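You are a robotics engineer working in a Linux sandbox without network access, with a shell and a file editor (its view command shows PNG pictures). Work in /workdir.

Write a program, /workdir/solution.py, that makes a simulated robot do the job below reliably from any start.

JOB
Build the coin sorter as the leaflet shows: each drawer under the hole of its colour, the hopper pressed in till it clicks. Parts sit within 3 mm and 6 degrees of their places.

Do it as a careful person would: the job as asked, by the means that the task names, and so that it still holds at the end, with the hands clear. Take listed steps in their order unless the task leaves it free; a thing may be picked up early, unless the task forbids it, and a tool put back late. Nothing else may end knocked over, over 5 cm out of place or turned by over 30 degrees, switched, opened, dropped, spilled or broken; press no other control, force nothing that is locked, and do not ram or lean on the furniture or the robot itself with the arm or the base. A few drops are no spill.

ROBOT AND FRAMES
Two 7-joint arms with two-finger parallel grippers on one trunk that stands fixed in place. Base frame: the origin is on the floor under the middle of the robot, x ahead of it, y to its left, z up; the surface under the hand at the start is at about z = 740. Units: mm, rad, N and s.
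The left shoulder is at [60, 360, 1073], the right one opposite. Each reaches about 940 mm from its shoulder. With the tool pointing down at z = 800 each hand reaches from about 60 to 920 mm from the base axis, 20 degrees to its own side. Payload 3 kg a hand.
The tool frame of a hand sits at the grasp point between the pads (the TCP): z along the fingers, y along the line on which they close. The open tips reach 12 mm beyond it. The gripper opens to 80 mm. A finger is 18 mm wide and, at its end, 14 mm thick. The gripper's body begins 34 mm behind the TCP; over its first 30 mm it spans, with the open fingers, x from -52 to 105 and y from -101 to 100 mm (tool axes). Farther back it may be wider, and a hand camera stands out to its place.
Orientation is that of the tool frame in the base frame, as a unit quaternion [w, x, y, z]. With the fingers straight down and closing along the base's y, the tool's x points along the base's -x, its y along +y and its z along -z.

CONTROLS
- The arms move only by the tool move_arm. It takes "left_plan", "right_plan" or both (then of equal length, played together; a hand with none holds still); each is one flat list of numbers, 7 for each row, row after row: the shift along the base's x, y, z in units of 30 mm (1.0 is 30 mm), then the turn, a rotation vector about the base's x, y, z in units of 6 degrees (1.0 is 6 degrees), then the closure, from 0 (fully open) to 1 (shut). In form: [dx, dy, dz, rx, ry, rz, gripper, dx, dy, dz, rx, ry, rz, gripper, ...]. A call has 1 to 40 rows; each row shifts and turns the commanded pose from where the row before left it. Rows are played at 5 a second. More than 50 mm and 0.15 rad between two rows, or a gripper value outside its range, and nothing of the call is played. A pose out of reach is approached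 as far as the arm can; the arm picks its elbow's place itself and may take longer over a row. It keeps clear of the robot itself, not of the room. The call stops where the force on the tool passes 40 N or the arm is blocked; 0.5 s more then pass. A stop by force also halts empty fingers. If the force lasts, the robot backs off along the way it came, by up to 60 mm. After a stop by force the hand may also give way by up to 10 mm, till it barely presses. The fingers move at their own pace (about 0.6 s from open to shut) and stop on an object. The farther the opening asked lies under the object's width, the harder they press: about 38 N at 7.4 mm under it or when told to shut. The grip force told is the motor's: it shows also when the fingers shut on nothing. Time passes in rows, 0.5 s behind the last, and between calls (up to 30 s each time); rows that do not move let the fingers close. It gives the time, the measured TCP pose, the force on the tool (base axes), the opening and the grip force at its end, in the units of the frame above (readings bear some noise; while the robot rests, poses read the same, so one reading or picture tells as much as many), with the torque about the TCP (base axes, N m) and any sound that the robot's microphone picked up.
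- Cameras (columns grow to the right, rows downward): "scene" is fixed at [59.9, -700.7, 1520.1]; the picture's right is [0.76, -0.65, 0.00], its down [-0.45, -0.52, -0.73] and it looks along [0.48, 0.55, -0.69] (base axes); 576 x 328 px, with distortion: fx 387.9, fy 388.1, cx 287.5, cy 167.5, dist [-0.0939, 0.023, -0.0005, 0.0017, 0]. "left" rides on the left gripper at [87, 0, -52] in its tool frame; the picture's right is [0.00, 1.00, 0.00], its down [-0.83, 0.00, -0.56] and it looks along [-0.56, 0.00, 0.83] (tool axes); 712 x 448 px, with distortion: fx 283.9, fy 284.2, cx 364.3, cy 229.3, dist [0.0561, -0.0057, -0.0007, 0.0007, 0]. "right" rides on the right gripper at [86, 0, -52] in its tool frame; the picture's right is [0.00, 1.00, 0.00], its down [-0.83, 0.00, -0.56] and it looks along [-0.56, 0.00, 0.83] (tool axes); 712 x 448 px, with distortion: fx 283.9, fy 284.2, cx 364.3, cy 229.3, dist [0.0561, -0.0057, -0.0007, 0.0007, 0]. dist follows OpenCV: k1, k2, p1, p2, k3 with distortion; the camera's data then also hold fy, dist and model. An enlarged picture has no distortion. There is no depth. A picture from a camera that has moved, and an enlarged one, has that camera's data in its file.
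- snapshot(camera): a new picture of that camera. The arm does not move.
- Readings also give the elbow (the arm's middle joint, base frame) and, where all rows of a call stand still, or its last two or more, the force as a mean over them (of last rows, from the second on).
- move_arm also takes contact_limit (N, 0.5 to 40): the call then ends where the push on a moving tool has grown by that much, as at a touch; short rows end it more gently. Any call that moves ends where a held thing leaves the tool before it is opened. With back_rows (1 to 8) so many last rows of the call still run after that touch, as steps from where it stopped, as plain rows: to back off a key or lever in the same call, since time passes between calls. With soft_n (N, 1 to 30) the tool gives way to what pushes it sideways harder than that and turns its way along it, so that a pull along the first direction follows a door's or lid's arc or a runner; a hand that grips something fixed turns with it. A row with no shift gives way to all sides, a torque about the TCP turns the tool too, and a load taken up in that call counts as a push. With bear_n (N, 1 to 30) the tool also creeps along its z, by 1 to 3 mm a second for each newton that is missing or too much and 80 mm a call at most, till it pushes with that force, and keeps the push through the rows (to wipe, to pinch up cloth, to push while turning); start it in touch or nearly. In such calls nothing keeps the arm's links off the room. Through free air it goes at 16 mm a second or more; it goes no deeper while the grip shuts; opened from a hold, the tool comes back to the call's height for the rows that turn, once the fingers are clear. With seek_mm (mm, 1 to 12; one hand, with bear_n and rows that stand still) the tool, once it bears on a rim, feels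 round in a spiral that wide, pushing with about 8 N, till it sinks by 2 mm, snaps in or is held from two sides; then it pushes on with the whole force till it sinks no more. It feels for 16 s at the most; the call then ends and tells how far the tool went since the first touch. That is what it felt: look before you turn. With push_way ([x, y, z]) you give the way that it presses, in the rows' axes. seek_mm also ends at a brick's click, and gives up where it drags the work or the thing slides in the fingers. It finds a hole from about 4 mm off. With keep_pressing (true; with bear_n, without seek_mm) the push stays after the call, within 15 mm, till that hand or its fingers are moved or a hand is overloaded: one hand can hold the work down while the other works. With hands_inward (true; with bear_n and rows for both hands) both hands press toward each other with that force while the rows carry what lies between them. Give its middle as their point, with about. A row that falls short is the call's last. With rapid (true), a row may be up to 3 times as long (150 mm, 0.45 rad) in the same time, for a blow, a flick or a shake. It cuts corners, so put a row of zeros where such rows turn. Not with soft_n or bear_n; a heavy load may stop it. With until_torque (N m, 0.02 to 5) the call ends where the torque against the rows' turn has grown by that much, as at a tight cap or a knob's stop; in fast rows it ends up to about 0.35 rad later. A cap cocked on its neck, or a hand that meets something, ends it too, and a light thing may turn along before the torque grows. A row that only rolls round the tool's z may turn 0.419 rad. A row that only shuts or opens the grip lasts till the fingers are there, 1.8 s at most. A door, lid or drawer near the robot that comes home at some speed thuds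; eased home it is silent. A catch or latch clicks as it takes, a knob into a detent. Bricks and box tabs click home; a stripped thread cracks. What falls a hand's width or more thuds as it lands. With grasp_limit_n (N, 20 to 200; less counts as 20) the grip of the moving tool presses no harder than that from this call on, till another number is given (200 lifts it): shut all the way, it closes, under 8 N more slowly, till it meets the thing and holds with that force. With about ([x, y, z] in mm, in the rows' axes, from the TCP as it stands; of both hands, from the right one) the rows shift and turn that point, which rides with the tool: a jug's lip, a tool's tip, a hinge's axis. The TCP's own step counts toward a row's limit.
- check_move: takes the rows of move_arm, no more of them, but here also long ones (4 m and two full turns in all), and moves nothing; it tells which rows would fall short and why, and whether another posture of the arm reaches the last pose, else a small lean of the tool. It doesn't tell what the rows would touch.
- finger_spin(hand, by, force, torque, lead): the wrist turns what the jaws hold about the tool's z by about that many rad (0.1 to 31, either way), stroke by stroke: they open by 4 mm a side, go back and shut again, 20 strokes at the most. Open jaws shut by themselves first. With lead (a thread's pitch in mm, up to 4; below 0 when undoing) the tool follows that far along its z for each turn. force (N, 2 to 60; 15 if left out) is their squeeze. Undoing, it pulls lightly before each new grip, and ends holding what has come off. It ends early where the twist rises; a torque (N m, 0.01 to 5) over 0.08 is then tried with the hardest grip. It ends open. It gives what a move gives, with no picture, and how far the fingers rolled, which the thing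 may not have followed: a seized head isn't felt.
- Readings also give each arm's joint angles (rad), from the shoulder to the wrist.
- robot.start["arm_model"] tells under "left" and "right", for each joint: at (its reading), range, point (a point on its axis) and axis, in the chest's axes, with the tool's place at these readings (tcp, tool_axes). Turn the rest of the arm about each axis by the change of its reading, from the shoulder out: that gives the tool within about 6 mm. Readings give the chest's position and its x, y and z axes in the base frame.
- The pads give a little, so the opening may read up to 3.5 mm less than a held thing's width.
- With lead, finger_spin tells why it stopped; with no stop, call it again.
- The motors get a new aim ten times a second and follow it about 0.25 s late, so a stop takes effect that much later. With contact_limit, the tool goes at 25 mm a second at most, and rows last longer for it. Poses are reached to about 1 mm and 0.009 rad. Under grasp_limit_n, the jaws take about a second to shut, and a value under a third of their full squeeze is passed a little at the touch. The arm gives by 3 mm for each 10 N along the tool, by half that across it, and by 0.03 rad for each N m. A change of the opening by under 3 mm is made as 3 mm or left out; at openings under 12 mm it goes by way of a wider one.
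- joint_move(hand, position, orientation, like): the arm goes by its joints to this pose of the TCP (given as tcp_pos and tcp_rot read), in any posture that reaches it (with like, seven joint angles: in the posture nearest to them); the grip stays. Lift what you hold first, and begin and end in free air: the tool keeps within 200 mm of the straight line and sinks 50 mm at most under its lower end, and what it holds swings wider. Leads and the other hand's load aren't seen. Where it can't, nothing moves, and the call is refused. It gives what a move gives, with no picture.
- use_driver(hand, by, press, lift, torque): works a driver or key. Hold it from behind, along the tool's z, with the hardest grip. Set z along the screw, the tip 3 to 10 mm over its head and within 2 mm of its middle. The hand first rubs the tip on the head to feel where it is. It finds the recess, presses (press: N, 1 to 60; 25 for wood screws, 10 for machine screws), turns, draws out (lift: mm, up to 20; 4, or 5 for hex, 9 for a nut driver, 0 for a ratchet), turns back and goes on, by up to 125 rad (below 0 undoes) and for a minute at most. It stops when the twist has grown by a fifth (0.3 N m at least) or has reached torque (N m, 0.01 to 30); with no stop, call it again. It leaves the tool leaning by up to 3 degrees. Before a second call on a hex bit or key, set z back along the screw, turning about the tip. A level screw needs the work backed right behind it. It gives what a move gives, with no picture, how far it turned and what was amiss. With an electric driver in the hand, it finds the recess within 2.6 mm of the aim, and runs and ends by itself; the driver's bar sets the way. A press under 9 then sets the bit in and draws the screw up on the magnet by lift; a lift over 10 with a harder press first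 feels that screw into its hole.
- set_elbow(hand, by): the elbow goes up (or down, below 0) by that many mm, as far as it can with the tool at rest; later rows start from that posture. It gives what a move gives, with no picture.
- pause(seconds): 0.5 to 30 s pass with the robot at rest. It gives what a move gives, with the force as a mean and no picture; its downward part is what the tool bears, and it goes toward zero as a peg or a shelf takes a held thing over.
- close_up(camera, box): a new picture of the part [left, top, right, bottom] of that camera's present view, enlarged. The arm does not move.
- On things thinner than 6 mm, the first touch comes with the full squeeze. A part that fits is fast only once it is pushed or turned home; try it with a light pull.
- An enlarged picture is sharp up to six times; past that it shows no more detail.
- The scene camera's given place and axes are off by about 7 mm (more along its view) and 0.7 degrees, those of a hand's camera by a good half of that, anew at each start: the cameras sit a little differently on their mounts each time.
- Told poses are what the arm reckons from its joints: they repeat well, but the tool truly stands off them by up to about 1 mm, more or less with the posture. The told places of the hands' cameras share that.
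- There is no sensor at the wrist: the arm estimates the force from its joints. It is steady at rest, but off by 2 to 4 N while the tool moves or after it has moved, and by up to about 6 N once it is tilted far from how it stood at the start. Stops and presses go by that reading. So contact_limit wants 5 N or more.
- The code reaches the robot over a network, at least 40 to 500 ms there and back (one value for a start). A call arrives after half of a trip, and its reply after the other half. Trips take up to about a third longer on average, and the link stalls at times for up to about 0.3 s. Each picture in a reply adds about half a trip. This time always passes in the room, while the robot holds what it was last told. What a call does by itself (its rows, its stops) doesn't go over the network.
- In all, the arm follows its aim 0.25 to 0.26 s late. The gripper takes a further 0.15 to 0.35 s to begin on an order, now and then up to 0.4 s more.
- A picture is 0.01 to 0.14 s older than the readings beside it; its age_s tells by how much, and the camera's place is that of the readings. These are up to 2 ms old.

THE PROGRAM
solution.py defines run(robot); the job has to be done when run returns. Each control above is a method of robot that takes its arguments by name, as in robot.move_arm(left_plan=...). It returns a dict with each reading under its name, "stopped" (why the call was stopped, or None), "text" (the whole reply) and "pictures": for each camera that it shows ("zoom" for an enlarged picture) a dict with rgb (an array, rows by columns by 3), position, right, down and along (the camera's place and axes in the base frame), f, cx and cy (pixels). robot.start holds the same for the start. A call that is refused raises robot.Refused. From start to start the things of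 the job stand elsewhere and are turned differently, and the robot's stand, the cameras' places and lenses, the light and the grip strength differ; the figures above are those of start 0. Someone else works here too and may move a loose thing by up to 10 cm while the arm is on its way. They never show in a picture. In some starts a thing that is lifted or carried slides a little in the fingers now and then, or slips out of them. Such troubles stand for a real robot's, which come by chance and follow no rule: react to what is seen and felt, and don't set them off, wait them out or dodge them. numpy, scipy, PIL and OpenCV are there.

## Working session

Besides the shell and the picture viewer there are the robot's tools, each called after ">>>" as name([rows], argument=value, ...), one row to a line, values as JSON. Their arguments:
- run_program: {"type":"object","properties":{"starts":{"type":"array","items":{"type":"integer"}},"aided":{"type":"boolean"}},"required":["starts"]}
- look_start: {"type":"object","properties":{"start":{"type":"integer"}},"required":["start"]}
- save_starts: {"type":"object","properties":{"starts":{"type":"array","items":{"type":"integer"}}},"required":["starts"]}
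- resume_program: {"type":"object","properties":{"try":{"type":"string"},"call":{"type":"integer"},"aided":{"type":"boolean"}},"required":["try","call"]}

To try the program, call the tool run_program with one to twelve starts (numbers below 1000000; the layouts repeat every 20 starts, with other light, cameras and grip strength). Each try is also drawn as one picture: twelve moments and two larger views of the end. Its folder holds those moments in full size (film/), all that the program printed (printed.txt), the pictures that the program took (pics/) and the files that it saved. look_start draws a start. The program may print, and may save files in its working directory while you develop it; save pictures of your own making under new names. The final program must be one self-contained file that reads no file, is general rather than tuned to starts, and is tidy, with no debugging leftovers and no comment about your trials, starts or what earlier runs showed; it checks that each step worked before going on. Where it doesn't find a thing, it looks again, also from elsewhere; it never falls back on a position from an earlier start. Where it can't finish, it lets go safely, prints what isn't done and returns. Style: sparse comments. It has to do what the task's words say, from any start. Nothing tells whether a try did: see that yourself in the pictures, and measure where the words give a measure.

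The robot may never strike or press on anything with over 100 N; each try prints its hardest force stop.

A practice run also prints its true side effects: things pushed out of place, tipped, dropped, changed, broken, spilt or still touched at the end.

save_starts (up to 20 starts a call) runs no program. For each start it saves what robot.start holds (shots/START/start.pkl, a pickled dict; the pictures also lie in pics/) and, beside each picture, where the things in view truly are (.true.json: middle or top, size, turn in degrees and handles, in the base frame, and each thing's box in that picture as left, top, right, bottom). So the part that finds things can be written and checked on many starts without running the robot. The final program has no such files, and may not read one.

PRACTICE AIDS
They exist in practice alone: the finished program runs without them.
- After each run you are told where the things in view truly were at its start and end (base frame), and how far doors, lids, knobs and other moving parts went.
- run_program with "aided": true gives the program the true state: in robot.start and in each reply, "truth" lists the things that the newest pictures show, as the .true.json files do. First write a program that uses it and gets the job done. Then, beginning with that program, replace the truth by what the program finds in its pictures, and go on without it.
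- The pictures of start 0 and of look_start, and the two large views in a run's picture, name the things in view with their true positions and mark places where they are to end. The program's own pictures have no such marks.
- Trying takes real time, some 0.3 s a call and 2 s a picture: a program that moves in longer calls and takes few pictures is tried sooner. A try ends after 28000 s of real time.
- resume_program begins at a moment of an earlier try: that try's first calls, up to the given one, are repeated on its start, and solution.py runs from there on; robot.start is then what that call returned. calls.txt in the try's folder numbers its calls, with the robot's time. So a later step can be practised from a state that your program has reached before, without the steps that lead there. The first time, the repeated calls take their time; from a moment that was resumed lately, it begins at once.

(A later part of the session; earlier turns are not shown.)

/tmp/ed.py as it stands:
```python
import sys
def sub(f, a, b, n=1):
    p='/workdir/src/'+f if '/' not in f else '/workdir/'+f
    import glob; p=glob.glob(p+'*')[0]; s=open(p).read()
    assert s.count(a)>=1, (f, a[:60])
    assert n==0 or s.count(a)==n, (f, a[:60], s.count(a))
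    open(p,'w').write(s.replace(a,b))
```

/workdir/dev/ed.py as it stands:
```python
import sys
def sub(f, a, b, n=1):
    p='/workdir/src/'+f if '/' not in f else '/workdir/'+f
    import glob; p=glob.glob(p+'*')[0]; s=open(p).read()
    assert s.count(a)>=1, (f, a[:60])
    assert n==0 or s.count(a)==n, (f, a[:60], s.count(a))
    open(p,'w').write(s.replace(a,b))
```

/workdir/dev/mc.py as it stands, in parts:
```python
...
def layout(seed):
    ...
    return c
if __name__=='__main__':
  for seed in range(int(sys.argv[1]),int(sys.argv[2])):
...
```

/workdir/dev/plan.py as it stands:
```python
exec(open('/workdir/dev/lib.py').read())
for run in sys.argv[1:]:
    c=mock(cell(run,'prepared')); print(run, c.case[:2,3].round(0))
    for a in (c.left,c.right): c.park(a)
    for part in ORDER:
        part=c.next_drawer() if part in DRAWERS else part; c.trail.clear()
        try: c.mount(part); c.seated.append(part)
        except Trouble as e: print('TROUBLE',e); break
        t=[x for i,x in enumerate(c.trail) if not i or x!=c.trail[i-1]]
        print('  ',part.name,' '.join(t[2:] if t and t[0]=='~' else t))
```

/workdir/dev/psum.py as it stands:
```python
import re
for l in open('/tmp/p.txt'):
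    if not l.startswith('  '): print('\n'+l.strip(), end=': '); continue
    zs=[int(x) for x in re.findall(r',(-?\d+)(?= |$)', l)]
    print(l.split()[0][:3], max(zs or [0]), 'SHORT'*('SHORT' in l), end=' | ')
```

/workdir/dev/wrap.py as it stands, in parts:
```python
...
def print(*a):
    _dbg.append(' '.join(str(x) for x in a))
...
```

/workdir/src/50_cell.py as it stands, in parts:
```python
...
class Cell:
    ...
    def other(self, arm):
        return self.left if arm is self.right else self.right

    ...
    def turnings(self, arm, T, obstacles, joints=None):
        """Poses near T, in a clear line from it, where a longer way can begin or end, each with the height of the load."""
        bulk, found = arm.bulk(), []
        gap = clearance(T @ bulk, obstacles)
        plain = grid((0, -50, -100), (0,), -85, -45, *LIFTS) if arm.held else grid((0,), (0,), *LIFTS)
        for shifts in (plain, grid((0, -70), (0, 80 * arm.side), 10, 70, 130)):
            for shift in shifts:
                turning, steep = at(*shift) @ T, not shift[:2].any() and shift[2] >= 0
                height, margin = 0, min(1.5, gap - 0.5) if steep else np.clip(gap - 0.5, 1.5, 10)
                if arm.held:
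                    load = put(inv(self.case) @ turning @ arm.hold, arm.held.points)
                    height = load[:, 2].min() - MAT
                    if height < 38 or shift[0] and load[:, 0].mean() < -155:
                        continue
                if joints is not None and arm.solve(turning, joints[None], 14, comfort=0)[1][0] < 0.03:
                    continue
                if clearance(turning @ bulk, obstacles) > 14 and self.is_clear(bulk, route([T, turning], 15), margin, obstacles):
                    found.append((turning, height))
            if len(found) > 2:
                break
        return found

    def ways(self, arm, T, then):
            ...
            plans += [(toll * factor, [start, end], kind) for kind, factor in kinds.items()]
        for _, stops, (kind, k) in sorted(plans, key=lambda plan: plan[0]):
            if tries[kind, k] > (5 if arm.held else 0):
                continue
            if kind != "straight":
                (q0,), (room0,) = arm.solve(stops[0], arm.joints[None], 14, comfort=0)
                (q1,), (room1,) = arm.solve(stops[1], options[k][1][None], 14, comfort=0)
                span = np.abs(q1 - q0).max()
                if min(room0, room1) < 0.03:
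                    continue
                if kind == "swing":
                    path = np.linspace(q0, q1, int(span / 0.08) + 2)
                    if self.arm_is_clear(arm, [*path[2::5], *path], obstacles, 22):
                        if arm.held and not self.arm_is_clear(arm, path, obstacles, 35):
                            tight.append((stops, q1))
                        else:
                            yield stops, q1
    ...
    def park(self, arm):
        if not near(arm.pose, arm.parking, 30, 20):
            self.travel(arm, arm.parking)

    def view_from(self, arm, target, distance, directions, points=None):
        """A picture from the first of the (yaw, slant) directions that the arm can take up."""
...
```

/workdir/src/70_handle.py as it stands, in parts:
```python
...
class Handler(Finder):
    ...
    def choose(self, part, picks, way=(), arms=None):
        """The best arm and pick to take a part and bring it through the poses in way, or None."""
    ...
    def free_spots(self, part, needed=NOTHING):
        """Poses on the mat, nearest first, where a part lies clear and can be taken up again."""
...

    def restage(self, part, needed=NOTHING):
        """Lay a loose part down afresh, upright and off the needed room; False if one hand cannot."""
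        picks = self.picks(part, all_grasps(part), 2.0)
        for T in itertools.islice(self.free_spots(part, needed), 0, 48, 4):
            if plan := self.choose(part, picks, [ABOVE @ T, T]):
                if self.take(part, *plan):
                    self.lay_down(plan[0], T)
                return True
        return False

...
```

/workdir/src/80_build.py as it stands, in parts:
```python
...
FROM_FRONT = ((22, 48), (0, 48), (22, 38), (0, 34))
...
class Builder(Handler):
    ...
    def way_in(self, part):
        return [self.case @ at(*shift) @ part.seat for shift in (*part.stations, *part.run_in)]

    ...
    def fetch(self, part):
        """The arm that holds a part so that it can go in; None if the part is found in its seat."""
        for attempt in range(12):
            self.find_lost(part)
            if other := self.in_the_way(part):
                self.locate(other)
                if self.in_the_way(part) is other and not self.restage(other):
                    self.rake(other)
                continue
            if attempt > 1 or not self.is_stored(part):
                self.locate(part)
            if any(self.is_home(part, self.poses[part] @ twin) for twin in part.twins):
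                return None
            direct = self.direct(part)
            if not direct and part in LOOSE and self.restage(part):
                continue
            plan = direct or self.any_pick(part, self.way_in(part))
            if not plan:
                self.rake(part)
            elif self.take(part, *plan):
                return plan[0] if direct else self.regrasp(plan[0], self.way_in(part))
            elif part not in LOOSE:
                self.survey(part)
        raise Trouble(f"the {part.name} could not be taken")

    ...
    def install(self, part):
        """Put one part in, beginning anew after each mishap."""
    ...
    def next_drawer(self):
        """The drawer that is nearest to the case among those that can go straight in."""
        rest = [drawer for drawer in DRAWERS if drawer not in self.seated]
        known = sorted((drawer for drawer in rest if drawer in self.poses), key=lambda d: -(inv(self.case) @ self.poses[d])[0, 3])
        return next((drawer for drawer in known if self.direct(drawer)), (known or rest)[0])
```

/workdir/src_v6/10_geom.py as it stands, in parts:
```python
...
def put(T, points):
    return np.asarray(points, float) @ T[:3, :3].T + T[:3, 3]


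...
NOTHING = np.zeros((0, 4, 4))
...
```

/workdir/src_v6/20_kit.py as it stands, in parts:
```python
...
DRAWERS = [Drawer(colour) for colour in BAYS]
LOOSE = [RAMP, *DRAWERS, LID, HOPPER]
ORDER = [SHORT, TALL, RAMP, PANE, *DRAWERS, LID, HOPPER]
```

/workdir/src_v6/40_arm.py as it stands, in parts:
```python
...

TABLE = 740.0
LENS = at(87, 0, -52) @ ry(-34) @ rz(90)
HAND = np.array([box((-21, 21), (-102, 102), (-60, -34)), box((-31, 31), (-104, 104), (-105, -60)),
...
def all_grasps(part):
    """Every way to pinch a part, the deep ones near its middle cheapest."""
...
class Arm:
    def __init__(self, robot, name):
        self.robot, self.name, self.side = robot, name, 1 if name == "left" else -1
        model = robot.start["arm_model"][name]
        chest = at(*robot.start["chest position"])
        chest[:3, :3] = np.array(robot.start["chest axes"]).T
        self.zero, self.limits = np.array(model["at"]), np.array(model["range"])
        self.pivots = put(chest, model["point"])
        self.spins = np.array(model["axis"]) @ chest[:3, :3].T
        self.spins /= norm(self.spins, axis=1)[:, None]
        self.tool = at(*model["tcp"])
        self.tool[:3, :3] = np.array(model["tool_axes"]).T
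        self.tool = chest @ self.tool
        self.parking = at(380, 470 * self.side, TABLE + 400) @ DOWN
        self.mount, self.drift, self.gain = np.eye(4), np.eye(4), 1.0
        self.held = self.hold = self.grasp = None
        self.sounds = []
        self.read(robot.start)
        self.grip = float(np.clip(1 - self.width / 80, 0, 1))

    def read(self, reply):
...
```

```bash
cd /workdir; export OMP_NUM_THREADS=1 OPENBLAS_NUM_THREADS=1; (timeout 560 python3 dev/mc.py 40 100 > /tmp/mc1.txt &  timeout 560 python3 dev/mc.py 100 160 > /tmp/mc2.txt; wait); cat /tmp/mc1.txt /tmp/mc2.txt | awk '{print}' | grep -c " ok "; cat /tmp/mc1.txt /tmp/mc2.txt | wc -l; grep -hE "FAIL|CRASH|SHORT|TROUBLE" /tmp/mc1.txt /tmp/mc2.txt | cut -c1-600
```

```text
102
103
113 [ 597. -149.] ok 9 SHORT ['lay green drawer']
136 [ 747. -149.] FAIL the left camera cannot get a view 8 SHORT ['lay red drawer', 'TROUBLE red drawer: the left camera cannot get a view', 'TROUBLE red drawer: the left camera cannot get a view', 'TROUBLE red drawer: the left camera cannot get a view']
```

```bash
cd /workdir; cat > /tmp/y.py <<'E'
src=open('/workdir/dev/mc.py').read().split("if __name__")[0]
exec(src)
for seed in (113,136):
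    c=layout(seed)
    c.check_case=c.survey=lambda *a:None
    def lose(p,T,c=c): c.poses[p]=T
    c.lose=lose
    lg=c.let_go
    def let_go(arm):
        n=arm.held.name; T=arm.pose; q=arm.joints; k=len(c.trail); lg(arm); print(' ',n,arm.name,(arm.pose-T)[:3,3].round(),q,arm.joints,c.trail[k:], 'SHORT' in c.trail)
    c.let_go=let_go
    def inspect(arm,part,c=c):
        c.park(c.other(arm)); c.view_from(arm,put(c.case,(0,0,55)),250,[(yaw*-arm.side,slant) for yaw,slant in FROM_FRONT]); return True
    c.inspect=inspect
    for a in (c.left,c.right): c.park(a)
    try:
        for part in ORDER: c.install(c.next_drawer() if part in DRAWERS else part)
        print(seed,'ok')
    except Trouble as e: print(seed,e)
E
python3 /tmp/y.py
```

```text
  short divider left [ 0.  0. 60.] [ 1.29  1.01 -0.5   1.53 -1.47  0.54 -0.73] [ 1.3   0.87 -0.51  1.61 -1.45  0.54 -0.82] [] False
  tall divider left [ 0.  0. 60.] [ 1.05  0.8  -0.24  1.74 -1.81  0.68 -0.6 ] [ 1.05  0.67 -0.25  1.8  -1.76  0.66 -0.71] [] False
  ramp left [ 0.  0. 60.] [ 0.66  0.86  0.14  1.32 -0.32  1.17 -0.65] [ 0.66  0.78  0.15  1.31 -0.31  1.26 -0.68] [] False
  pane right [ 0.  0. 60.] [ 0.07  0.4   0.3   2.17 -0.21  0.59 -1.04] [ 0.04  0.28  0.34  2.17 -0.14  0.72 -1.09] [] False
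  red drawer right [-34.   0.  50.] [ 0.46  0.54 -0.2   2.15 -2.55  0.12 -0.3 ] [ 0.59  0.36 -0.33  2.3  -2.44  0.09 -0.41] [] False
  yellow drawer left [-34.   0.  50.] [ 1.    0.86 -0.23  1.68 -0.91  0.35 -1.44] [ 1.04  0.69 -0.22  1.82 -0.91  0.4  -1.43] [] False
  green drawer right [ 0.  0. 60.] [ 0.84  0.44 -0.39  2.53  2.21  0.04  1.44] [ 0.68  0.16 -0.19  2.77  1.34 -0.09  2.08] ['SHORT'] True
  green drawer left [-34.   0.  50.] [ 0.91  0.77 -0.22  1.83 -1.14  0.29 -1.29] [ 0.94  0.6  -0.19  1.97 -1.12  0.34 -1.3 ] [] True
  lid right [ 0.  0. 60.] [ 0.47  0.37 -0.12  2.08  0.06  0.7   1.89] [ 0.48  0.26 -0.13  2.05  0.04  0.83  1.9 ] [] True
  hopper right [ 0.  0. 60.] [ 0.57  0.43 -0.12  1.98  0.07  0.74  1.46] [ 0.57  0.33 -0.12  1.95  0.05  0.87  1.47] [] True
113 ok
  red drawer right [ 0.  0. 60.] [ 0.88  1.03 -0.3   1.31  0.35  0.86  0.49] [ 0.9   0.92 -0.33  1.35  0.33  0.93  0.5 ] [] False
  short divider left [ 0.  0. 60.] [ 1.07  1.4  -0.71  0.95 -0.85  0.37 -1.25] [ 1.1   1.26 -0.7   1.08 -0.87  0.35 -1.31] [] False
  tall divider left [ 0.  0. 60.] [ 0.76  1.09 -0.14  1.21 -1.73  0.55 -0.92] [ 0.75  0.96 -0.13  1.3  -1.68  0.54 -1.  ] [] False
  ramp right [ 0.  0. 60.] [ 0.81  0.93 -0.66  1.45  0.94  1.01  1.39] [ 0.83  0.84 -0.71  1.45  0.89  1.08  1.43] [] False
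  pane right [ 0.  0. 60.] [ 0.16  0.74  0.17  1.56 -0.15  0.85 -1.18] [ 0.16  0.65  0.18  1.55 -0.13  0.95 -1.19] [] False
  red drawer left [-34.   0.  50.] [ 0.77  1.53 -0.01  0.44 -0.56  0.8  -2.05] [ 0.9   1.73  0.33  0.1  -0.77  1.17 -2.28] ['SHORT'] True
136 the left camera cannot get a view
```

```bash
cd /workdir; cat > /tmp/e.py <<'E'
exec(open('/workdir/dev/ed.py').read())
sub('50','''comfort=0)[1][0] < 0.03:''','''comfort=0)[1][0] < 0:''')
sub('50','''                if min(room0, room1) < 0.03:''','''                if room0 < 0 or room1 < 0.03:''')
E
python3 /tmp/e.py; python3 /tmp/y.py | tail -6; export OMP_NUM_THREADS=1 OPENBLAS_NUM_THREADS=1; (timeout 500 python3 dev/mc.py 160 200 > /tmp/mc1.txt & timeout 500 python3 dev/plan.py $(cat dev/layouts) > /tmp/p.txt; wait); python3 dev/psum.py | tail -25;  grep -c " ok " /tmp/mc1.txt; wc -l /tmp/mc1.txt; grep -hE "FAIL|CRASH|SHORT|TROUBLE" /tmp/mc1.txt | cut -c1-600
```

```text
  short divider left [ 0.  0. 60.] [ 1.07  1.4  -0.71  0.95 -0.85  0.37 -1.25] [ 1.1   1.26 -0.7   1.08 -0.87  0.35 -1.31] [] False
  tall divider left [ 0.  0. 60.] [ 0.76  1.09 -0.14  1.21 -1.73  0.55 -0.92] [ 0.75  0.96 -0.13  1.3  -1.68  0.54 -1.  ] [] False
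  ramp right [ 0.  0. 60.] [ 0.81  0.93 -0.66  1.45  0.94  1.01  1.39] [ 0.83  0.84 -0.71  1.45  0.89  1.08  1.43] [] False
  pane right [ 0.  0. 60.] [ 0.16  0.74  0.17  1.56 -0.15  0.85 -1.18] [ 0.16  0.65  0.18  1.55 -0.13  0.95 -1.19] [] False
  red drawer left [-34.   0.  50.] [ 0.77  1.53 -0.01  0.44 -0.56  0.8  -2.05] [ 0.9   1.73  0.33  0.1  -0.77  1.17 -2.28] ['SHORT'] True
136 the left camera cannot get a view

029_start20 [ 597. -149.]: sho 64  | tal 55  | ram 119  | pan 118  | red 46  | yel 47  | gre 47  | lid 123  | hop 125  | 
032_start102 [647. -49.]: sho 66  | tal 56  | ram 119  | pan 118  | yel 47  | red 46  | gre 46  | lid 123  | hop 125  | 
029_start23 [697. -49.]: sho 64  | tal 56  | ram 119  | pan 118  | red 89  | yel 47  | gre 58  | lid 123  | hop 125  | 
032_start104 [647. -99.]: sho 41  | tal 56  | ram 144  | pan 118  | gre 89  | red 47  | yel 46  | lid 123  | hop 125  | 
032_start105 [546. -99.]: sho 66  | tal 55  | ram 169 SHORT | pan 118  | red 46  | yel 88  | gre 46  | lid 208  | hop 125  | 
031_start66 [747. -99.]: sho 42  | tal 56  | ram 124  | pan 146  | gre 47  | red 47  | yel 47  | lid 123  | hop 125  | 
031_start27 [ 747. -149.]: sho 41  | tal 56  | ram 119  | pan 118  | red 46  | yel 89  | gre 63  | lid 123  | hop 125  | 
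032_start108 [648.   1.]: sho 41  | tal 56  | ram 119  | pan 118  | red 47  | yel 47  | gre 46  | lid 123  | hop 125  | 
031_start69 [547. -50.]: sho 41  | tal 56  | ram 119  | pan 118  | yel 87  | red 46  | gre 47  | lid 186  | hop 125  | 
032_start110 [697. -49.]: sho 65  | tal 56  | ram 119  | pan 118  | gre 46  | yel 47  | red 46  | lid 123  | hop 125  | 
033_start112 [546. -99.]: sho 66  | tal 56  | ram 119  | pan 118  | gre 72  | yel 89  | red 47  | lid 253  | hop 125  | 
027_start53 [ 647. -150.]: sho 41  | tal 55  | ram 119  | pan 118  | yel 46  | red 47  | gre 46  | lid 179  | hop 125  | 
031_start35 [ 647. -149.]: sho 41  | tal 55  | ram 119  | pan 118  | yel 89  | gre 47  | red 47  | lid 123  | hop 125  | 
026_start36 [ 597. -148.]: sho 64  | tal 55  | ram 119  | pan 118  | red 64  | gre 46  | yel 46  | lid 123  | hop 125  | 
033_start117 [747. -99.]: sho 41  | tal 56  | ram 119  | pan 118  | yel 63  | red 46  | gre 46  | lid 123  | hop 125  | 
031_start39 [697.   1.]: sho 66  | tal 56  | ram 121  | pan 118  | yel 46  | gre 46  | red 46  | lid 123  | hop 125  | 40
40 /tmp/mc1.txt
```

```bash
cd /workdir; cat > /tmp/e.py <<'E'
exec(open('/workdir/dev/ed.py').read())
sub('40','''np.array(model["range"])
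''','''np.array(model["range"])
        self.limits[3, 0] = max(self.limits[3, 0], STRETCHED_ELBOW)
''')
sub('40','''TABLE = 740.0
''','''TABLE, STRETCHED_ELBOW = 740.0, 0.45
''')
E
python3 /tmp/e.py; python3 /tmp/y.py | tail -10; export OMP_NUM_THREADS=1 OPENBLAS_NUM_THREADS=1; (timeout 500 python3 dev/mc.py 200 250 > /tmp/mc1.txt & (timeout 250 python3 dev/plan.py $(cat dev/layouts) > /tmp/p.txt; timeout 250 python3 dev/mc.py 250 280 > /tmp/mc2.txt); wait); python3 dev/psum.py | tail -25;  cat /tmp/mc[12].txt | grep -c " ok "; wc -l /tmp/mc[12].txt; grep -hE "FAIL|CRASH|SHORT|TROUBLE" /tmp/mc[12].txt | cut -c1-600
```

```text
  tall divider left [ 0.  0. 60.] [ 0.76  1.09 -0.14  1.21 -1.73  0.55 -0.92] [ 0.75  0.96 -0.13  1.3  -1.68  0.54 -1.  ] [] False
  ramp right [ 0.  0. 60.] [ 0.81  0.93 -0.66  1.45  0.94  1.01  1.39] [ 0.83  0.84 -0.71  1.45  0.89  1.08  1.43] [] False
  pane right [ 0.  0. 60.] [ 0.16  0.74  0.17  1.56 -0.15  0.85 -1.18] [ 0.16  0.65  0.18  1.55 -0.13  0.95 -1.19] [] False
  red drawer right [-34.   0.  50.] [ 0.54  0.87 -0.51  1.75 -1.54 -0.21 -1.24] [ 0.6   0.68 -0.54  1.95 -1.52 -0.18 -1.31] [] False
  yellow drawer left [ 0.  0. 60.] [ 0.19  0.77  0.28  1.81 -0.35  0.61 -0.89] [ 0.15  0.65  0.33  1.85 -0.3   0.7  -0.92] [] False
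  yellow drawer left [-34.   0.  50.] [ 0.55  1.19  0.23  1.07 -1.04  0.62 -1.76] [ 0.55  0.99  0.23  1.31 -1.06  0.62 -1.69] [] False
  green drawer right [-31.   0.  51.] [ 0.29  0.83  0.04  1.72 -1.22  0.2  -1.67] [ 0.28  0.65  0.07  1.89 -1.2   0.22 -1.67] [] False
  lid right [ 0.  0. 60.] [ 0.5   0.78 -0.28  1.4   0.24  0.99  1.74] [ 0.51  0.71 -0.3   1.37  0.22  1.1   1.75] [] False
  hopper right [ 0.  0. 60.] [ 0.5   0.85 -0.19  1.27  0.16  1.04  1.34] [ 0.5   0.78 -0.2   1.23  0.15  1.15  1.35] [] False
136 ok

029_start20 [ 597. -149.]: sho 65  | tal 55  | ram 119  | pan 118  | red 46  | yel 47  | gre 47  | lid 123  | hop 125  | 
032_start102 [647. -49.]: sho 66  | tal 55  | ram 119  | pan 118  | yel 47  | red 46  | gre 46  | lid 123  | hop 125  | 
029_start23 [697. -49.]: sho 64  | tal 56  | ram 119  | pan 118  | red 89  | yel 47  | gre 58  | lid 123  | hop 125  | 
032_start104 [647. -99.]: sho 41  | tal 55  | ram 144  | pan 118  | gre 89  | red 47  | yel 46  | lid 123  | hop 125  | 
032_start105 [546. -99.]: sho 66  | tal 55  | ram 169 SHORT | pan 118  | red 46  | yel 88  | gre 46  | lid 208  | hop 125  | 
031_start66 [747. -99.]: sho 42  | tal 56  | ram 124  | pan 146  | gre 47  | red 47  | yel 47  | lid 123  | hop 125  | 
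031_start27 [ 747. -149.]: sho 41  | tal 56  | ram 119  | pan 118  | red 46  | yel 89  | gre 63  | lid 123  | hop 125  | 
032_start108 [648.   1.]: sho 41  | tal 56  | ram 119  | pan 118  | red 47  | yel 47  | gre 46  | lid 123  | hop 125  | 
031_start69 [547. -50.]: sho 41  | tal 56  | ram 119  | pan 118  | yel 87  | red 46  | gre 47  | lid 186  | hop 125  | 
032_start110 [697. -49.]: sho 65  | tal 55  | ram 119  | pan 118  | gre 46  | yel 47  | red 47  | lid 123  | hop 125  | 
033_start112 [546. -99.]: sho 66  | tal 56  | ram 119  | pan 118  | gre 72  | yel 89  | red 47  | lid 253  | hop 125  | 
027_start53 [ 647. -150.]: sho 41  | tal 55  | ram 119  | pan 118  | yel 46  | red 47  | gre 46  | lid 179  | hop 125  | 
031_start35 [ 647. -149.]: sho 41  | tal 55  | ram 119  | pan 118  | yel 89  | gre 47  | red 47  | lid 123  | hop 125  | 
026_start36 [ 597. -148.]: sho 64  | tal 55  | ram 119  | pan 118  | red 64  | gre 46  | yel 46  | lid 123  | hop 125  | 
033_start117 [747. -99.]: sho 41  | tal 55  | ram 119  | pan 118  | yel 63  | red 46  | gre 46  | lid 123  | hop 125  | 
031_start39 [697.   1.]: sho 66  | tal 56  | ram 121  | pan 118  | yel 47  | gre 46  | red 46  | lid 123  | hop 125  | 50
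  39 /tmp/mc1.txt
  13 /tmp/mc2.txt
  52 total
215 [747.   1.] FAIL the hopper could not be taken 137  ['lay green drawer', 'lay red drawer', 'lay hopper', 'lay hopper', 'lay hopper', 'lay hopper', 'lay hopper', 'lay hopper', 'lay hopper', 'lay hopper', 'lay hopper', 'lay hopper', 'lay hopper', 'lay hopper', 'TROUBLE hopper: the hopper could not be taken', 'lay hopper', 'lay hopper', 'lay hopper', 'lay hopper', 'lay hopper', 'lay hopper', 'lay hopper', 'lay hopper', 'lay hopper', 'lay hopper', 'lay hopper', 'lay hopper', 'TROUBLE hopper: the hopper could not be taken', 'lay hopper', 'lay hopper', 'lay hopper', 'lay hopper', 'lay hopper', '
260 [747.   1.] FAIL the hopper could not be taken 134  ['lay green drawer', 'lay red drawer', 'lay hopper', 'lay hopper', 'lay hopper', 'lay hopper', 'lay hopper', 'lay hopper', 'lay hopper', 'lay hopper', 'lay hopper', 'lay hopper', 'lay hopper', 'lay hopper', 'TROUBLE hopper: the hopper could not be taken', 'lay hopper', 'lay hopper', 'lay hopper', 'lay hopper', 'lay hopper', 'lay hopper', 'lay hopper', 'lay hopper', 'lay hopper', 'lay hopper', 'lay hopper', 'lay hopper', 'TROUBLE hopper: the hopper could not be taken', 'lay hopper', 'lay hopper', 'lay hopper', 'lay hopper', 'lay hopper', '
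```

```bash
cd /workdir; cat > /tmp/e.py <<'E'
exec(open('/workdir/dev/ed.py').read())
sub('70','''    def restage(self, part, needed=NOTHING):
        """Lay a loose part down afresh, upright and off the needed room; False if one hand cannot."""
        picks = self.picks(part, all_grasps(part), 2.0)
        for T in itertools.islice(self.free_spots(part, needed), 0, 48, 4):
            if plan''','''    def restage(self, part, needed=NOTHING, way=()):
        """Lay a loose part down afresh: upright, off the needed room and ready to go the way; False if one hand cannot."""
        picks, spots = self.picks(part, all_grasps(part), 2.0), itertools.islice(self.free_spots(part, needed), 0, 240, 4)
        ready = (T for T in spots if not way or self.choose(part, self.picks(part, part.grasps, 2.5, T)[:12], way))
        for T in itertools.islice(ready, 12):
            if plan''')
sub('80','''part in LOOSE and self.restage(part):''','''part in LOOSE and self.restage(part, way=self.way_in(part)):''')
E
python3 /tmp/e.py; export OMP_NUM_THREADS=1 OPENBLAS_NUM_THREADS=1; python3 dev/mc.py 215 216 | cut -c1-400 & python3 dev/mc.py 260 261 | cut -c1-400; wait
```

```text
260 [747.   1.] ok 21  ['lay green drawer', 'lay red drawer', 'lay hopper']
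215 [747.   1.] ok 22  ['lay green drawer', 'lay red drawer', 'lay hopper']
```

```bash
cd /workdir; sed -i 's/self.picks(part, part.grasps, 2.5, T)\[:12\], way/self.picks(part, part.grasps, 2.5, T), way/' src/70_handle.py; export OMP_NUM_THREADS=1 OPENBLAS_NUM_THREADS=1; (timeout 550 python3 dev/mc.py 215 290 > /tmp/mc1.txt & (timeout 200 python3 dev/plan.py $(cat dev/layouts) > /tmp/p.txt; timeout 380 python3 dev/mc.py 300 380 > /tmp/mc2.txt); wait); python3 dev/psum.py | tail -25;  cat /tmp/mc[12].txt | grep -c " ok "; wc -l /tmp/mc[12].txt; grep -hE "FAIL|CRASH|SHORT|TROUBLE" /tmp/mc[12].txt | cut -c1-400
```

```text
029_start20 [ 597. -149.]: sho 65  | tal 55  | ram 119  | pan 118  | red 46  | yel 47  | gre 47  | lid 123  | hop 125  | 
032_start102 [647. -49.]: sho 66  | tal 55  | ram 119  | pan 118  | yel 47  | red 46  | gre 46  | lid 123  | hop 125  | 
029_start23 [697. -49.]: sho 64  | tal 56  | ram 119  | pan 118  | red 89  | yel 47  | gre 58  | lid 123  | hop 125  | 
032_start104 [647. -99.]: sho 41  | tal 55  | ram 144  | pan 118  | gre 89  | red 47  | yel 46  | lid 123  | hop 125  | 
032_start105 [546. -99.]: sho 66  | tal 55  | ram 169 SHORT | pan 118  | red 46  | yel 88  | gre 46  | lid 208  | hop 125  | 
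031_start66 [747. -99.]: sho 42  | tal 56  | ram 124  | pan 146  | gre 47  | red 47  | yel 47  | lid 123  | hop 125  | 
031_start27 [ 747. -149.]: sho 41  | tal 56  | ram 119  | pan 118  | red 46  | yel 89  | gre 63  | lid 123  | hop 125  | 
032_start108 [648.   1.]: sho 41  | tal 56  | ram 119  | pan 118  | red 47  | yel 47  | gre 46  | lid 123  | hop 125  | 
031_start69 [547. -50.]: sho 41  | tal 56  | ram 119  | pan 118  | yel 87  | red 46  | gre 47  | lid 186  | hop 125  | 
032_start110 [697. -49.]: sho 65  | tal 55  | ram 119  | pan 118  | gre 46  | yel 47  | red 47  | lid 123  | hop 125  | 
033_start112 [546. -99.]: sho 66  | tal 56  | ram 119  | pan 118  | gre 72  | yel 89  | red 47  | lid 253  | hop 125  | 
027_start53 [ 647. -150.]: sho 41  | tal 55  | ram 119  | pan 118  | yel 46  | red 47  | gre 46  | lid 179  | hop 125  | 
031_start35 [ 647. -149.]: sho 41  | tal 55  | ram 119  | pan 118  | yel 89  | gre 47  | red 47  | lid 123  | hop 125  | 
026_start36 [ 597. -148.]: sho 64  | tal 55  | ram 119  | pan 118  | red 64  | gre 46  | yel 46  | lid 123  | hop 125  | 
033_start117 [747. -99.]: sho 41  | tal 55  | ram 119  | pan 118  | yel 63  | red 46  | gre 46  | lid 123  | hop 125  | 
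031_start39 [697.   1.]: sho 66  | tal 56  | ram 121  | pan 118  | yel 47  | gre 46  | red 46  | lid 123  | hop 125  | 72
  56 /tmp/mc1.txt
  16 /tmp/mc2.txt
  72 total
303 [ 647. -149.] ok 10 SHORT ['lay green drawer']
310 [547. -49.] ok 12 SHORT ['lay red drawer', 'lay yellow drawer', 'lay green drawer']
```

```bash
cd /workdir; cp -r src src_v7; cat src/*.py > solution.py; cp solution.py dev/final_v7.py; python3 -m py_compile solution.py && echo compiled; python3 -m pyflakes solution.py 2>/dev/null; wc solution.py; grep -n "print(\|open(\|pickle\|truth" solution.py; cat src/10_geom.py src/30_vision.py
```

```text
compiled
 1907 12020 98267 solution.py
1901:        print(f"Stopped, because {reason}. Not in place: {rest}.")
"""Build the coin sorter: dividers, ramp, pane, drawers, lid, hopper.

Lengths are mm, angles degrees, poses 4x4 matrices. The case frame has its origin on
the middle of the case's floor, x toward the back wall and y toward the green bay.
"""
import itertools
from collections import Counter, namedtuple
from contextlib import suppress
from functools import cache

import cv2
import numpy as np
from scipy.optimize import least_squares
from scipy.spatial.transform import Rotation


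class Trouble(Exception):
    """A step did not work out."""


class Slipped(Exception):
    """A part has left the fingers."""


# ---------------------------------------------------------------- geometry

def at(x=0.0, y=0.0, z=0.0):
    T = np.eye(4)
    T[:3, 3] = x, y, z
    return T


def twist(move, turn):
    T = at(*move)
    T[:3, :3] = Rotation.from_rotvec(turn, degrees=True).as_matrix()
    return T


def rx(a):
    return twist((0, 0, 0), (a, 0, 0))


def ry(a):
    return twist((0, 0, 0), (0, a, 0))


def rz(a):
    return twist((0, 0, 0), (0, 0, a))


inv, norm = np.linalg.inv, np.linalg.norm
DOWN = ry(180)


def put(T, points):
    return np.asarray(points, float) @ T[:3, :3].T + T[:3, 3]


def delta(A, B):
    """Shift and turn, in base axes, that take pose A to pose B."""
    return B[:3, 3] - A[:3, 3], Rotation.from_matrix(B[:3, :3] @ A[:3, :3].T).as_rotvec(degrees=True)


def near(A, B, mm, degrees):
    move, turn = delta(A, B)
    return norm(move) <= mm and norm(turn) <= degrees


def nudged(T, move, turn, about=None):
    about = T[:3, 3] if about is None else about
    return twist(about + move, turn) @ at(*-about) @ T


def route(stops, step=8.0):
    """Poses along straight lines from stop to stop."""
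    poses = [stops[0]]
    for A, B in itertools.pairwise(stops):
        move, turn = delta(A, B)
        n = int(np.ceil(max(norm(move), 2.5 * norm(turn)) / step))
        poses += [nudged(A, move * k / n, turn * k / n) for k in range(1, n + 1)]
    return poses


def box(xs, ys, zs):
    """A box is the matrix that maps the cube from -1 to 1 onto it."""
    spans = np.array([xs, ys, zs], float)
    return at(*spans.mean(1)) @ np.diag([*np.ptp(spans, axis=1) / 2, 1])


CUBE = np.array(list(itertools.product((-1, 1), repeat=3)), float)
NOTHING = np.zeros((0, 4, 4))


def corners(boxes):
    return np.vstack([put(b, CUBE) for b in boxes])


def clearance(A, B, enough=60.0):
    """Least gap between two sets of boxes, by separating axes."""
    d = B[None, :, :3, 3] - A[:, None, :3, 3]
    size_a, size_b = norm(A[:, :3, :3], axis=(1, 2)), norm(B[:, :3, :3], axis=(1, 2))
    i, j = np.nonzero(norm(d, axis=2) - size_a[:, None] - size_b < enough)
    if not len(i):
        return enough
    a, b = A[i, :3, :3].swapaxes(1, 2), B[j, :3, :3].swapaxes(1, 2)
    axes = np.concatenate([a, b, np.cross(a[:, :, None], b[:, None]).reshape(-1, 9, 3), d[i, j, None]], 1)
    axes /= norm(axes, axis=2, keepdims=True) + 1e-9
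    reach = np.abs(axes @ np.concatenate([a, b], 1).swapaxes(1, 2)).sum(2)
    gaps = np.abs(axes @ d[i, j, :, None])[..., 0] - reach
    return min(enough, np.where(norm(axes, axis=2) > 0.5, gaps, -1e3).max(1).min())


def in_sight(points, eye, boxes, skin=0.15):
    """Which points the eye sees past the boxes, these shrunk by skin."""
    if not len(boxes):
        return np.ones(len(points), bool)
    W = inv(boxes)
    half = (1 - skin / norm(boxes[:, :3, :3], axis=1))[:, None]
    start = points @ W[:, :3, :3].swapaxes(1, 2) + W[:, None, :3, 3]
    ray = (W[:, :3, :3] @ eye + W[:, :3, 3])[:, None] - start + 1e-12
    a, b = (-half - start) / ray, (half - start) / ray
    return ~(np.minimum(a, b).max(2).clip(0) < np.maximum(a, b).min(2).clip(None, 1)).any(0)


# ---------------------------------------------------------------- seeing

class View:
    """An undistorted picture with the pose of its camera."""

    def __init__(self, picture, mount=np.eye(4), hands=NOTHING, gain=1.0):
        self.rgb = (picture["rgb"] * gain).astype(np.float32)
        self.f, self.centre = picture["f"], np.array([picture["cx"], picture["cy"]])
        self.size = np.array(self.rgb.shape[1::-1])
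        self.told = at(*picture["position"])
        axes = np.array([picture["right"], picture["down"], picture["along"]]).T
        self.told[:3, :3] = Rotation.from_matrix(axes).as_matrix()
        self.hands = hands
        self.place(self.told @ mount)

    def place(self, pose):
        self.pose, self.eye, self.axes = pose, pose[:3, 3], pose[:3, :3]

    def project(self, points):
        p = (points - self.eye) @ self.axes
        depth = np.maximum(p[..., 2], 1.0)
        return self.centre + self.f * p[..., :2] / depth[..., None], depth

    def on_level(self, pixels, z):
        rays = (pixels - self.centre) / self.f @ self.axes[:, :2].T + self.axes[:, 2]
        return self.eye + rays * (z - self.eye[2]) / np.minimum(rays[..., 2:], -1e-3)

    def covered(self, boxes):
        mask = np.zeros(self.rgb.shape[:2], np.uint8)
        for b in boxes:
            pixels, depth = self.project(put(b, CUBE))
            if depth.min() > 5:
                cv2.fillConvexPoly(mask, cv2.convexHull(pixels.round().astype(np.int32)), 1)
        return cv2.dilate(mask, None) > 0

    def under(self, image, points, poses):
        """The image's values at the points of a shape, for each of many poses."""
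        pixels = self.project(points @ poses[:, :3, :3].swapaxes(1, 2) + poses[:, None, :3, 3])[0]
        pixels = pixels.round().astype(int).clip(0, self.size - 1)
        return image[pixels[..., 1], pixels[..., 0]]

    def inside(self, pixels, border=4):
        return ((pixels > border) & (pixels < self.size - border)).all(-1)

    def sample(self, image, pixels):
        pixels = pixels.astype(np.float32)
        return cv2.remap(image, pixels[..., 0], pixels[..., 1], cv2.INTER_LINEAR, borderMode=cv2.BORDER_REPLICATE)

    def visible_edges(self, shape, T, others):
        """Indices and image normals of the shape's edge points that this view shows."""
        points = put(T, shape.points)
        pixels, depth = self.project(points)
        way = self.project(points + shape.ways @ T[:3, :3].T)[0] - pixels
        length = norm(way, axis=1)
        i = np.nonzero(self.inside(pixels) & (length > 0.25 * self.f / depth))[0]
        i = i[in_sight(points[i], self.eye, np.vstack([T @ shape.boxes, others]))]
        i = i[in_sight(points[i], self.eye, self.hands, skin=-1.0)]
        return i, way[i, ::-1] * (-1, 1) / length[i, None]

    def edge_candidates(self, pixels, normals, reach, length=3.0):
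        """Offsets and strengths of the three best edges across each point, averaged along the edge."""
        step = max(0.5, reach / 14)
        image = cv2.GaussianBlur(self.rgb, (0, 0), max(0.8, step))
        offsets = np.arange(-np.ceil(reach / step) - 2, np.ceil(reach / step) + 3) * step
        grid = pixels[:, None] + offsets[:, None] * normals[:, None]
        along = normals[:, None, ::-1] * (-1, 1)
        profile = np.mean([self.sample(image, grid + k * along) for k in np.linspace(-length, length, 7)], 0)
        slope = norm(profile[:, 2:] - profile[:, :-2], axis=2)
        a, b, c = slope[:, :-2], slope[:, 1:-1], slope[:, 2:]
        peaks = np.where((b >= a) & (b > c), b, 0)
        places = offsets[2:-2] + step * (0.5 * (a - c) / np.minimum(a - 2 * b + c, -1e-6)).clip(-1, 1)
        best = np.argsort(-peaks, axis=1)[:, :3]
        return np.take_along_axis(places, best, 1), np.take_along_axis(peaks, best, 1)


def fit(shape, T, views, others=NOTHING, reach=3.0, slack=(20, 20, 20, 20, 20, 20), axes=np.eye(4), contrast=10.0):
    """Pull a shape onto the edges in the views; slack (in axes) says how far it may go.

    Returns the pose and the share of its visible edge points that lie on an edge.
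    """
    start, pivot = T, shape.points.mean(0)
    stiff = np.kron(np.eye(2), axes[:3, :3].T) / np.array(slack, float)[:, None]
    stiff = stiff.T @ stiff
    reaches = [reach * 0.55 ** k for k in range(8) if reach * 0.55 ** k > 0.7] + [0.6, 0.6]
    for mm in reaches:
        found = []
        for view in views:
            i, normals = view.visible_edges(shape, T, others)
            if len(i):
                pixels, depth = view.project(put(T, shape.points[i]))
                scale = view.f / np.median(depth)
                span = max(2.0, mm * scale)
                offsets, strength = view.edge_candidates(pixels, normals, span, max(3.0, 2 * scale))
                trust = (strength / contrast - 0.15).clip(0, 1) * (1 + strength / contrast) ** 0.15
                found.append((view, i, normals, (pixels * normals).sum(1)[:, None] + offsets, trust, span, scale))
        if sum(len(f[1]) for f in found) < 12:
            return start, 0.0
        for soften in (1.0, 0.7, 0.5, 0.35, 0.25):
            middle = put(T, pivot)
            moved = np.r_[middle - put(start, pivot), delta(start, T)[1]]
            H, g, hits = stiff.copy(), stiff @ moved, []
            for view, i, normals, places, trust, span, scale in found:
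                points = put(T, shape.points[i])
                pixels, depth = view.project(points)
                errors = (pixels * normals).sum(1)[:, None] - places
                weights = trust / (1 + (errors / max(0.8, soften * span)) ** 2) ** 2
                pick = np.arange(len(i)), weights.argmax(1)
                pull = np.c_[view.f * normals, -((pixels - view.centre) * normals).sum(1)] @ view.axes.T
                pull /= depth[:, None]
                J = np.c_[pull, np.radians(np.cross(points - middle, pull))]
                w = weights[pick] / (0.5 + (0.3 * scale) ** 2)
                H, g = H + J.T @ (J * w[:, None]), g + J.T @ (w * errors[pick])
                hits.append((trust * (np.abs(errors) < max(0.9, 0.35 * scale))).max(1).clip(0, 0.5) * 2)
            step = -np.linalg.solve(H, g)
            T = nudged(T, step[:3], step[3:], middle)
    return T, np.concatenate(hits).mean()


def best_guesses(shape, guesses, view, others=NOTHING, blur=1.0, count=3, contrast=10.0):
    """The few distinct poses among many whose edges lie best on those of the view."""
    i, normals = view.visible_edges(shape, guesses[len(guesses) // 2], others)
    if len(i) < 12:
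        return [guesses[len(guesses) // 2]]
    keep = slice(None, None, len(i) // 160 + 1)
    points, normals = shape.points[i[keep]], normals[keep]
    scale = view.f / view.project(guesses[0][:3, 3])[1]
    image = cv2.GaussianBlur(view.rgb, (0, 0), 1.0)
    gx, gy = cv2.Sobel(image, -1, 1, 0) / 8, cv2.Sobel(image, -1, 0, 1) / 8
    bins = np.round(np.arctan2(normals[:, 1], normals[:, 0]) * 12 / np.pi).astype(int) % 12
    pixels = view.project(points @ guesses[:, :3, :3].swapaxes(1, 2) + guesses[:, None, :3, 3])[0]
    pixels = pixels.round().astype(int).clip(0, view.size - 1)
    score = np.zeros(len(guesses))
    for k in set(bins):
        c, s = np.cos(k * np.pi / 12), np.sin(k * np.pi / 12)
        edge = ((norm(gx * c + gy * s, axis=2) - norm(gy * c - gx * s, axis=2)) / contrast).clip(0, 1)
        edge = cv2.GaussianBlur(edge.astype(np.float32), (0, 0), max(0.8, 0.6 * blur * scale))
        score += edge[pixels[:, bins == k, 1], pixels[:, bins == k, 0]].sum(1)
    return distinct(guesses, score, count, 2.5 * blur, 3 * blur)


def spread(T, axes, **ranges):
    """Poses around T: a grid of (limit, step) along x, y, z and about a, b, c of a frame."""
    grids = [np.arange(-ranges[k][0], ranges[k][0] + 1e-6, ranges[k][1]) if k in ranges else [0.0] for k in "xyzabc"]
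    grid = np.array(list(itertools.product(*grids)))
    moves = np.tile(np.eye(4), (len(grid), 1, 1))
    moves[:, :3, 3] = grid[:, :3]
    moves[:, :3, :3] = Rotation.from_rotvec(grid[:, 3:], degrees=True).as_matrix()
    return axes @ moves @ inv(axes) @ T


def search(shape, guesses, views, others=NOTHING, blur=1.0, contrast=10.0, **options):
    starts = best_guesses(shape, guesses, views[0], others, blur, contrast=contrast)
    return max((fit(shape, T, views, others, 2 * blur, contrast=contrast, **options) for T in starts),
               key=lambda result: result[1])


def tints(rgb):
    """Masks of the kit's colours in a white-balanced picture; pale is paler than usual for its hue."""
    h, s, v = cv2.split(cv2.cvtColor(cv2.GaussianBlur(rgb, (0, 0), 0.7) / 255, cv2.COLOR_RGB2HSV))
    usual = np.full_like(s, 0.3)
    for low, high in ((10, 60), (120, 185), (195, 240)):
        ground = (h > low) & (h < high)
        usual[ground] = np.median(np.r_[s[ground & (s > 0.2)], 0.3])
    return {"pale": ((0.91 - cv2.medianBlur(s / usual, 5)) / 0.24).clip(0, 1),
            "green": (h > 80) & (h < 135) & (s > 0.33),
            "yellow": (h > 39) & (h < 66) & (s > 0.54),
            "red": ((h < 12) | (h > 335)) & (s > 0.4),
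            "orange": (h > 13) & (h < 36) & (s > 0.6),
            "card": (h > 26) & (h < 55) & (s > 0.22) & (s < 0.58) & (v > 0.25),
            "grey": (s < 0.13) & (v > 0.22)}


def paint_maps(view, hiders):
    """For each colour +1 where it is, -1 where it is not and 0 where the view is blocked."""
    free = np.float32(~view.covered(np.vstack([hiders, view.hands])))
    free[[0, -1]] = free[:, [0, -1]] = 0
    maps = {colour: cv2.GaussianBlur(mask * np.float32(2) - 1, (0, 0), 1.0) * free
            for colour, mask in tints(view.rgb).items()}
    return {**maps, "free": free}


def paint_score(part, poses, view, maps):
    score = sum(weight * view.under(maps[colour], points, poses).mean(1) for points, colour, weight in part.paint)
    return score / sum(abs(weight) for _, _, weight in part.paint)


def distinct(poses, scores, count, mm, degrees):
    chosen = []
    for k in np.argsort(-scores)[:400]:
        if len(chosen) < count and not any(near(poses[k], T, mm, degrees) for T in chosen):
            chosen.append(poses[k])
    return chosen


def detect(part, view, maps, case, hiders):
    """The pose in which a loose part best explains the view, and how well it does."""
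    points, colour, _ = part.paint[0]
    places = put(case, grid(range(-280, 150, 5), range(-480, 481, 5), MAT + part.lying))
    pixels = view.project(places + (0, 0, points[0, 2]))[0]
    span = round(50 * view.f / (view.eye[2] - places[0, 2]))
    plenty = cv2.blur(maps[colour].clip(0), (span, span))
    places = places[view.inside(pixels) & (view.sample(plenty, pixels[None])[0] > 0.2)]
    if not len(places):
        return None, 0.0
    turns = [0] if part.round else range(0, 360, 8)
    poses = np.repeat([rz(turn) for turn in turns], len(places), 0)
    poses[:, :3, 3] = np.tile(places, (len(turns), 1))
    results = []
    for T in distinct(poses, paint_score(part, poses, view, maps), 4, 15, 30):
        around = spread(T, T, x=(6, 1.5), y=(6, 1.5), c=(6, 2))
        T = around[paint_score(part, around, view, maps).argmax()]
        if paint_score(part, T[None], view, maps)[0] > 0.3:
            T, score = search(part, spread(T, T @ at(z=10), x=(3, 1.5), y=(4.5, 1.5), z=(8, 4), a=(16, 8), b=(10, 5)),
                              [view], hiders, 1.5, slack=(10, 10, 5, 6, 6, 6))
            results.append((T, (score + paint_score(part, T[None], view, maps)[0]) / 2))
    return max(results, key=lambda result: result[1], default=(None, 0.0))


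def silhouettes(part, views, maps, places, count=8):
    """Poses of any tilt, near the places, whose outline best covers the part's colour in all views."""
    rng = np.random.default_rng(0)
    volumes = np.abs(np.linalg.det(part.boxes))
    picked = part.boxes[rng.choice(len(volumes), 160, p=volumes / volumes.sum())]
    points = (picked[:, :3, :3] @ rng.uniform(-1, 1, (160, 3, 1)))[..., 0] + picked[:, :3, 3]
    middle, breadth = points.mean(0), inv(np.cov(points.T))
    breadth /= np.linalg.eigvalsh(breadth).max()

    def merit(poses):
        total = 0
        for view, image in zip(views, maps):
            sight = ((view.eye - poses[:, None, :3, 3]) @ poses[:, :3, :3])[:, 0]
            area = np.sqrt(((sight @ breadth) * sight).sum(1)) / norm(sight, axis=1)
            total = total + area * view.under(image, points - middle, poses).mean(1)
        lowest = (poses[:, 2, :3] @ (points - middle).T).min(1) + poses[:, 2, 3]
        return total / len(views) - np.abs(lowest - lowest.clip(places[:, 2].min() - 7, places[:, 2].max())) / 50

    plenty = sum(view.under(cv2.blur(image, (21, 21)), places, np.eye(4)[None])[0] for view, image in zip(views, maps))
    poses = np.tile(np.eye(4), (12000, 1, 1))
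    poses[:, :3, 3] = rng.choice(places[np.argsort(-plenty)[:400]], len(poses))
    poses[:, :3, :3] = Rotation.from_quat(rng.normal(size=(len(poses), 4))).as_matrix()
    poses = np.array(distinct(poses, merit(poses), 48, 20, 30))
    for stride in np.geomspace(10, 1, 20):
        tries = np.repeat(poses, 40, 0)
        steps = rng.normal(0, stride, (len(tries), 6)) * (np.arange(len(tries)) % 40 > 0)[:, None]
        tries[:, :3, 3] += 0.7 * steps[:, :3]
        tries[:, :3, :3] = Rotation.from_rotvec(steps[:, 3:], degrees=True).as_matrix() @ tries[:, :3, :3]
        poses = tries[merit(tries).reshape(-1, 40).argmax(1) + 40 * np.arange(len(poses))]
    return [T @ at(*-middle) for T in distinct(poses, merit(poses), count, 6, 10)]


def upright_guesses(part, T, views, others):
    """Poses of a sheet that stands in the slot of pose T, but raised, slid or turned in its plane."""
    middle = T @ at(*part.points.mean(0))
    view = max(views, key=lambda view: abs(put(inv(middle), view.eye)[1]))
    return [best_guesses(part, spread(middle @ at(z=12) @ ry(turn) @ inv(middle) @ T, middle @ at(z=12),
                                      x=(16, 2), z=(16, 2), b=(10, 2)), view, others, 2.0, 1, part.contrast)[0]
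            for turn in range(0, 360, 20)]


def find_dots(view, level):
    """A rough pose of the case from the three coloured dots on its apron."""
    spots, masks = [], tints(view.rgb)
    for colour in BAYS:
        _, _, stats, centres = cv2.connectedComponentsWithStats(masks[colour].astype(np.uint8))
        places = [view.on_level(c, level) for c in centres[1:]]
        spots.append([p for p, area in zip(places, stats[1:, 4]) if 50 < area * (norm(p - view.eye) / view.f) ** 2 < 400])
    for green, yellow, red in itertools.product(*spots):
        row = green - red
        if abs(norm(row) - 2 * BAYS["green"]) < 9 and norm(green + red - 2 * yellow) < 8:
            yield at(*(green + red) / 2) @ rz(np.degrees(np.arctan2(-row[0], row[1]))) @ at(-DOTS_X)
```

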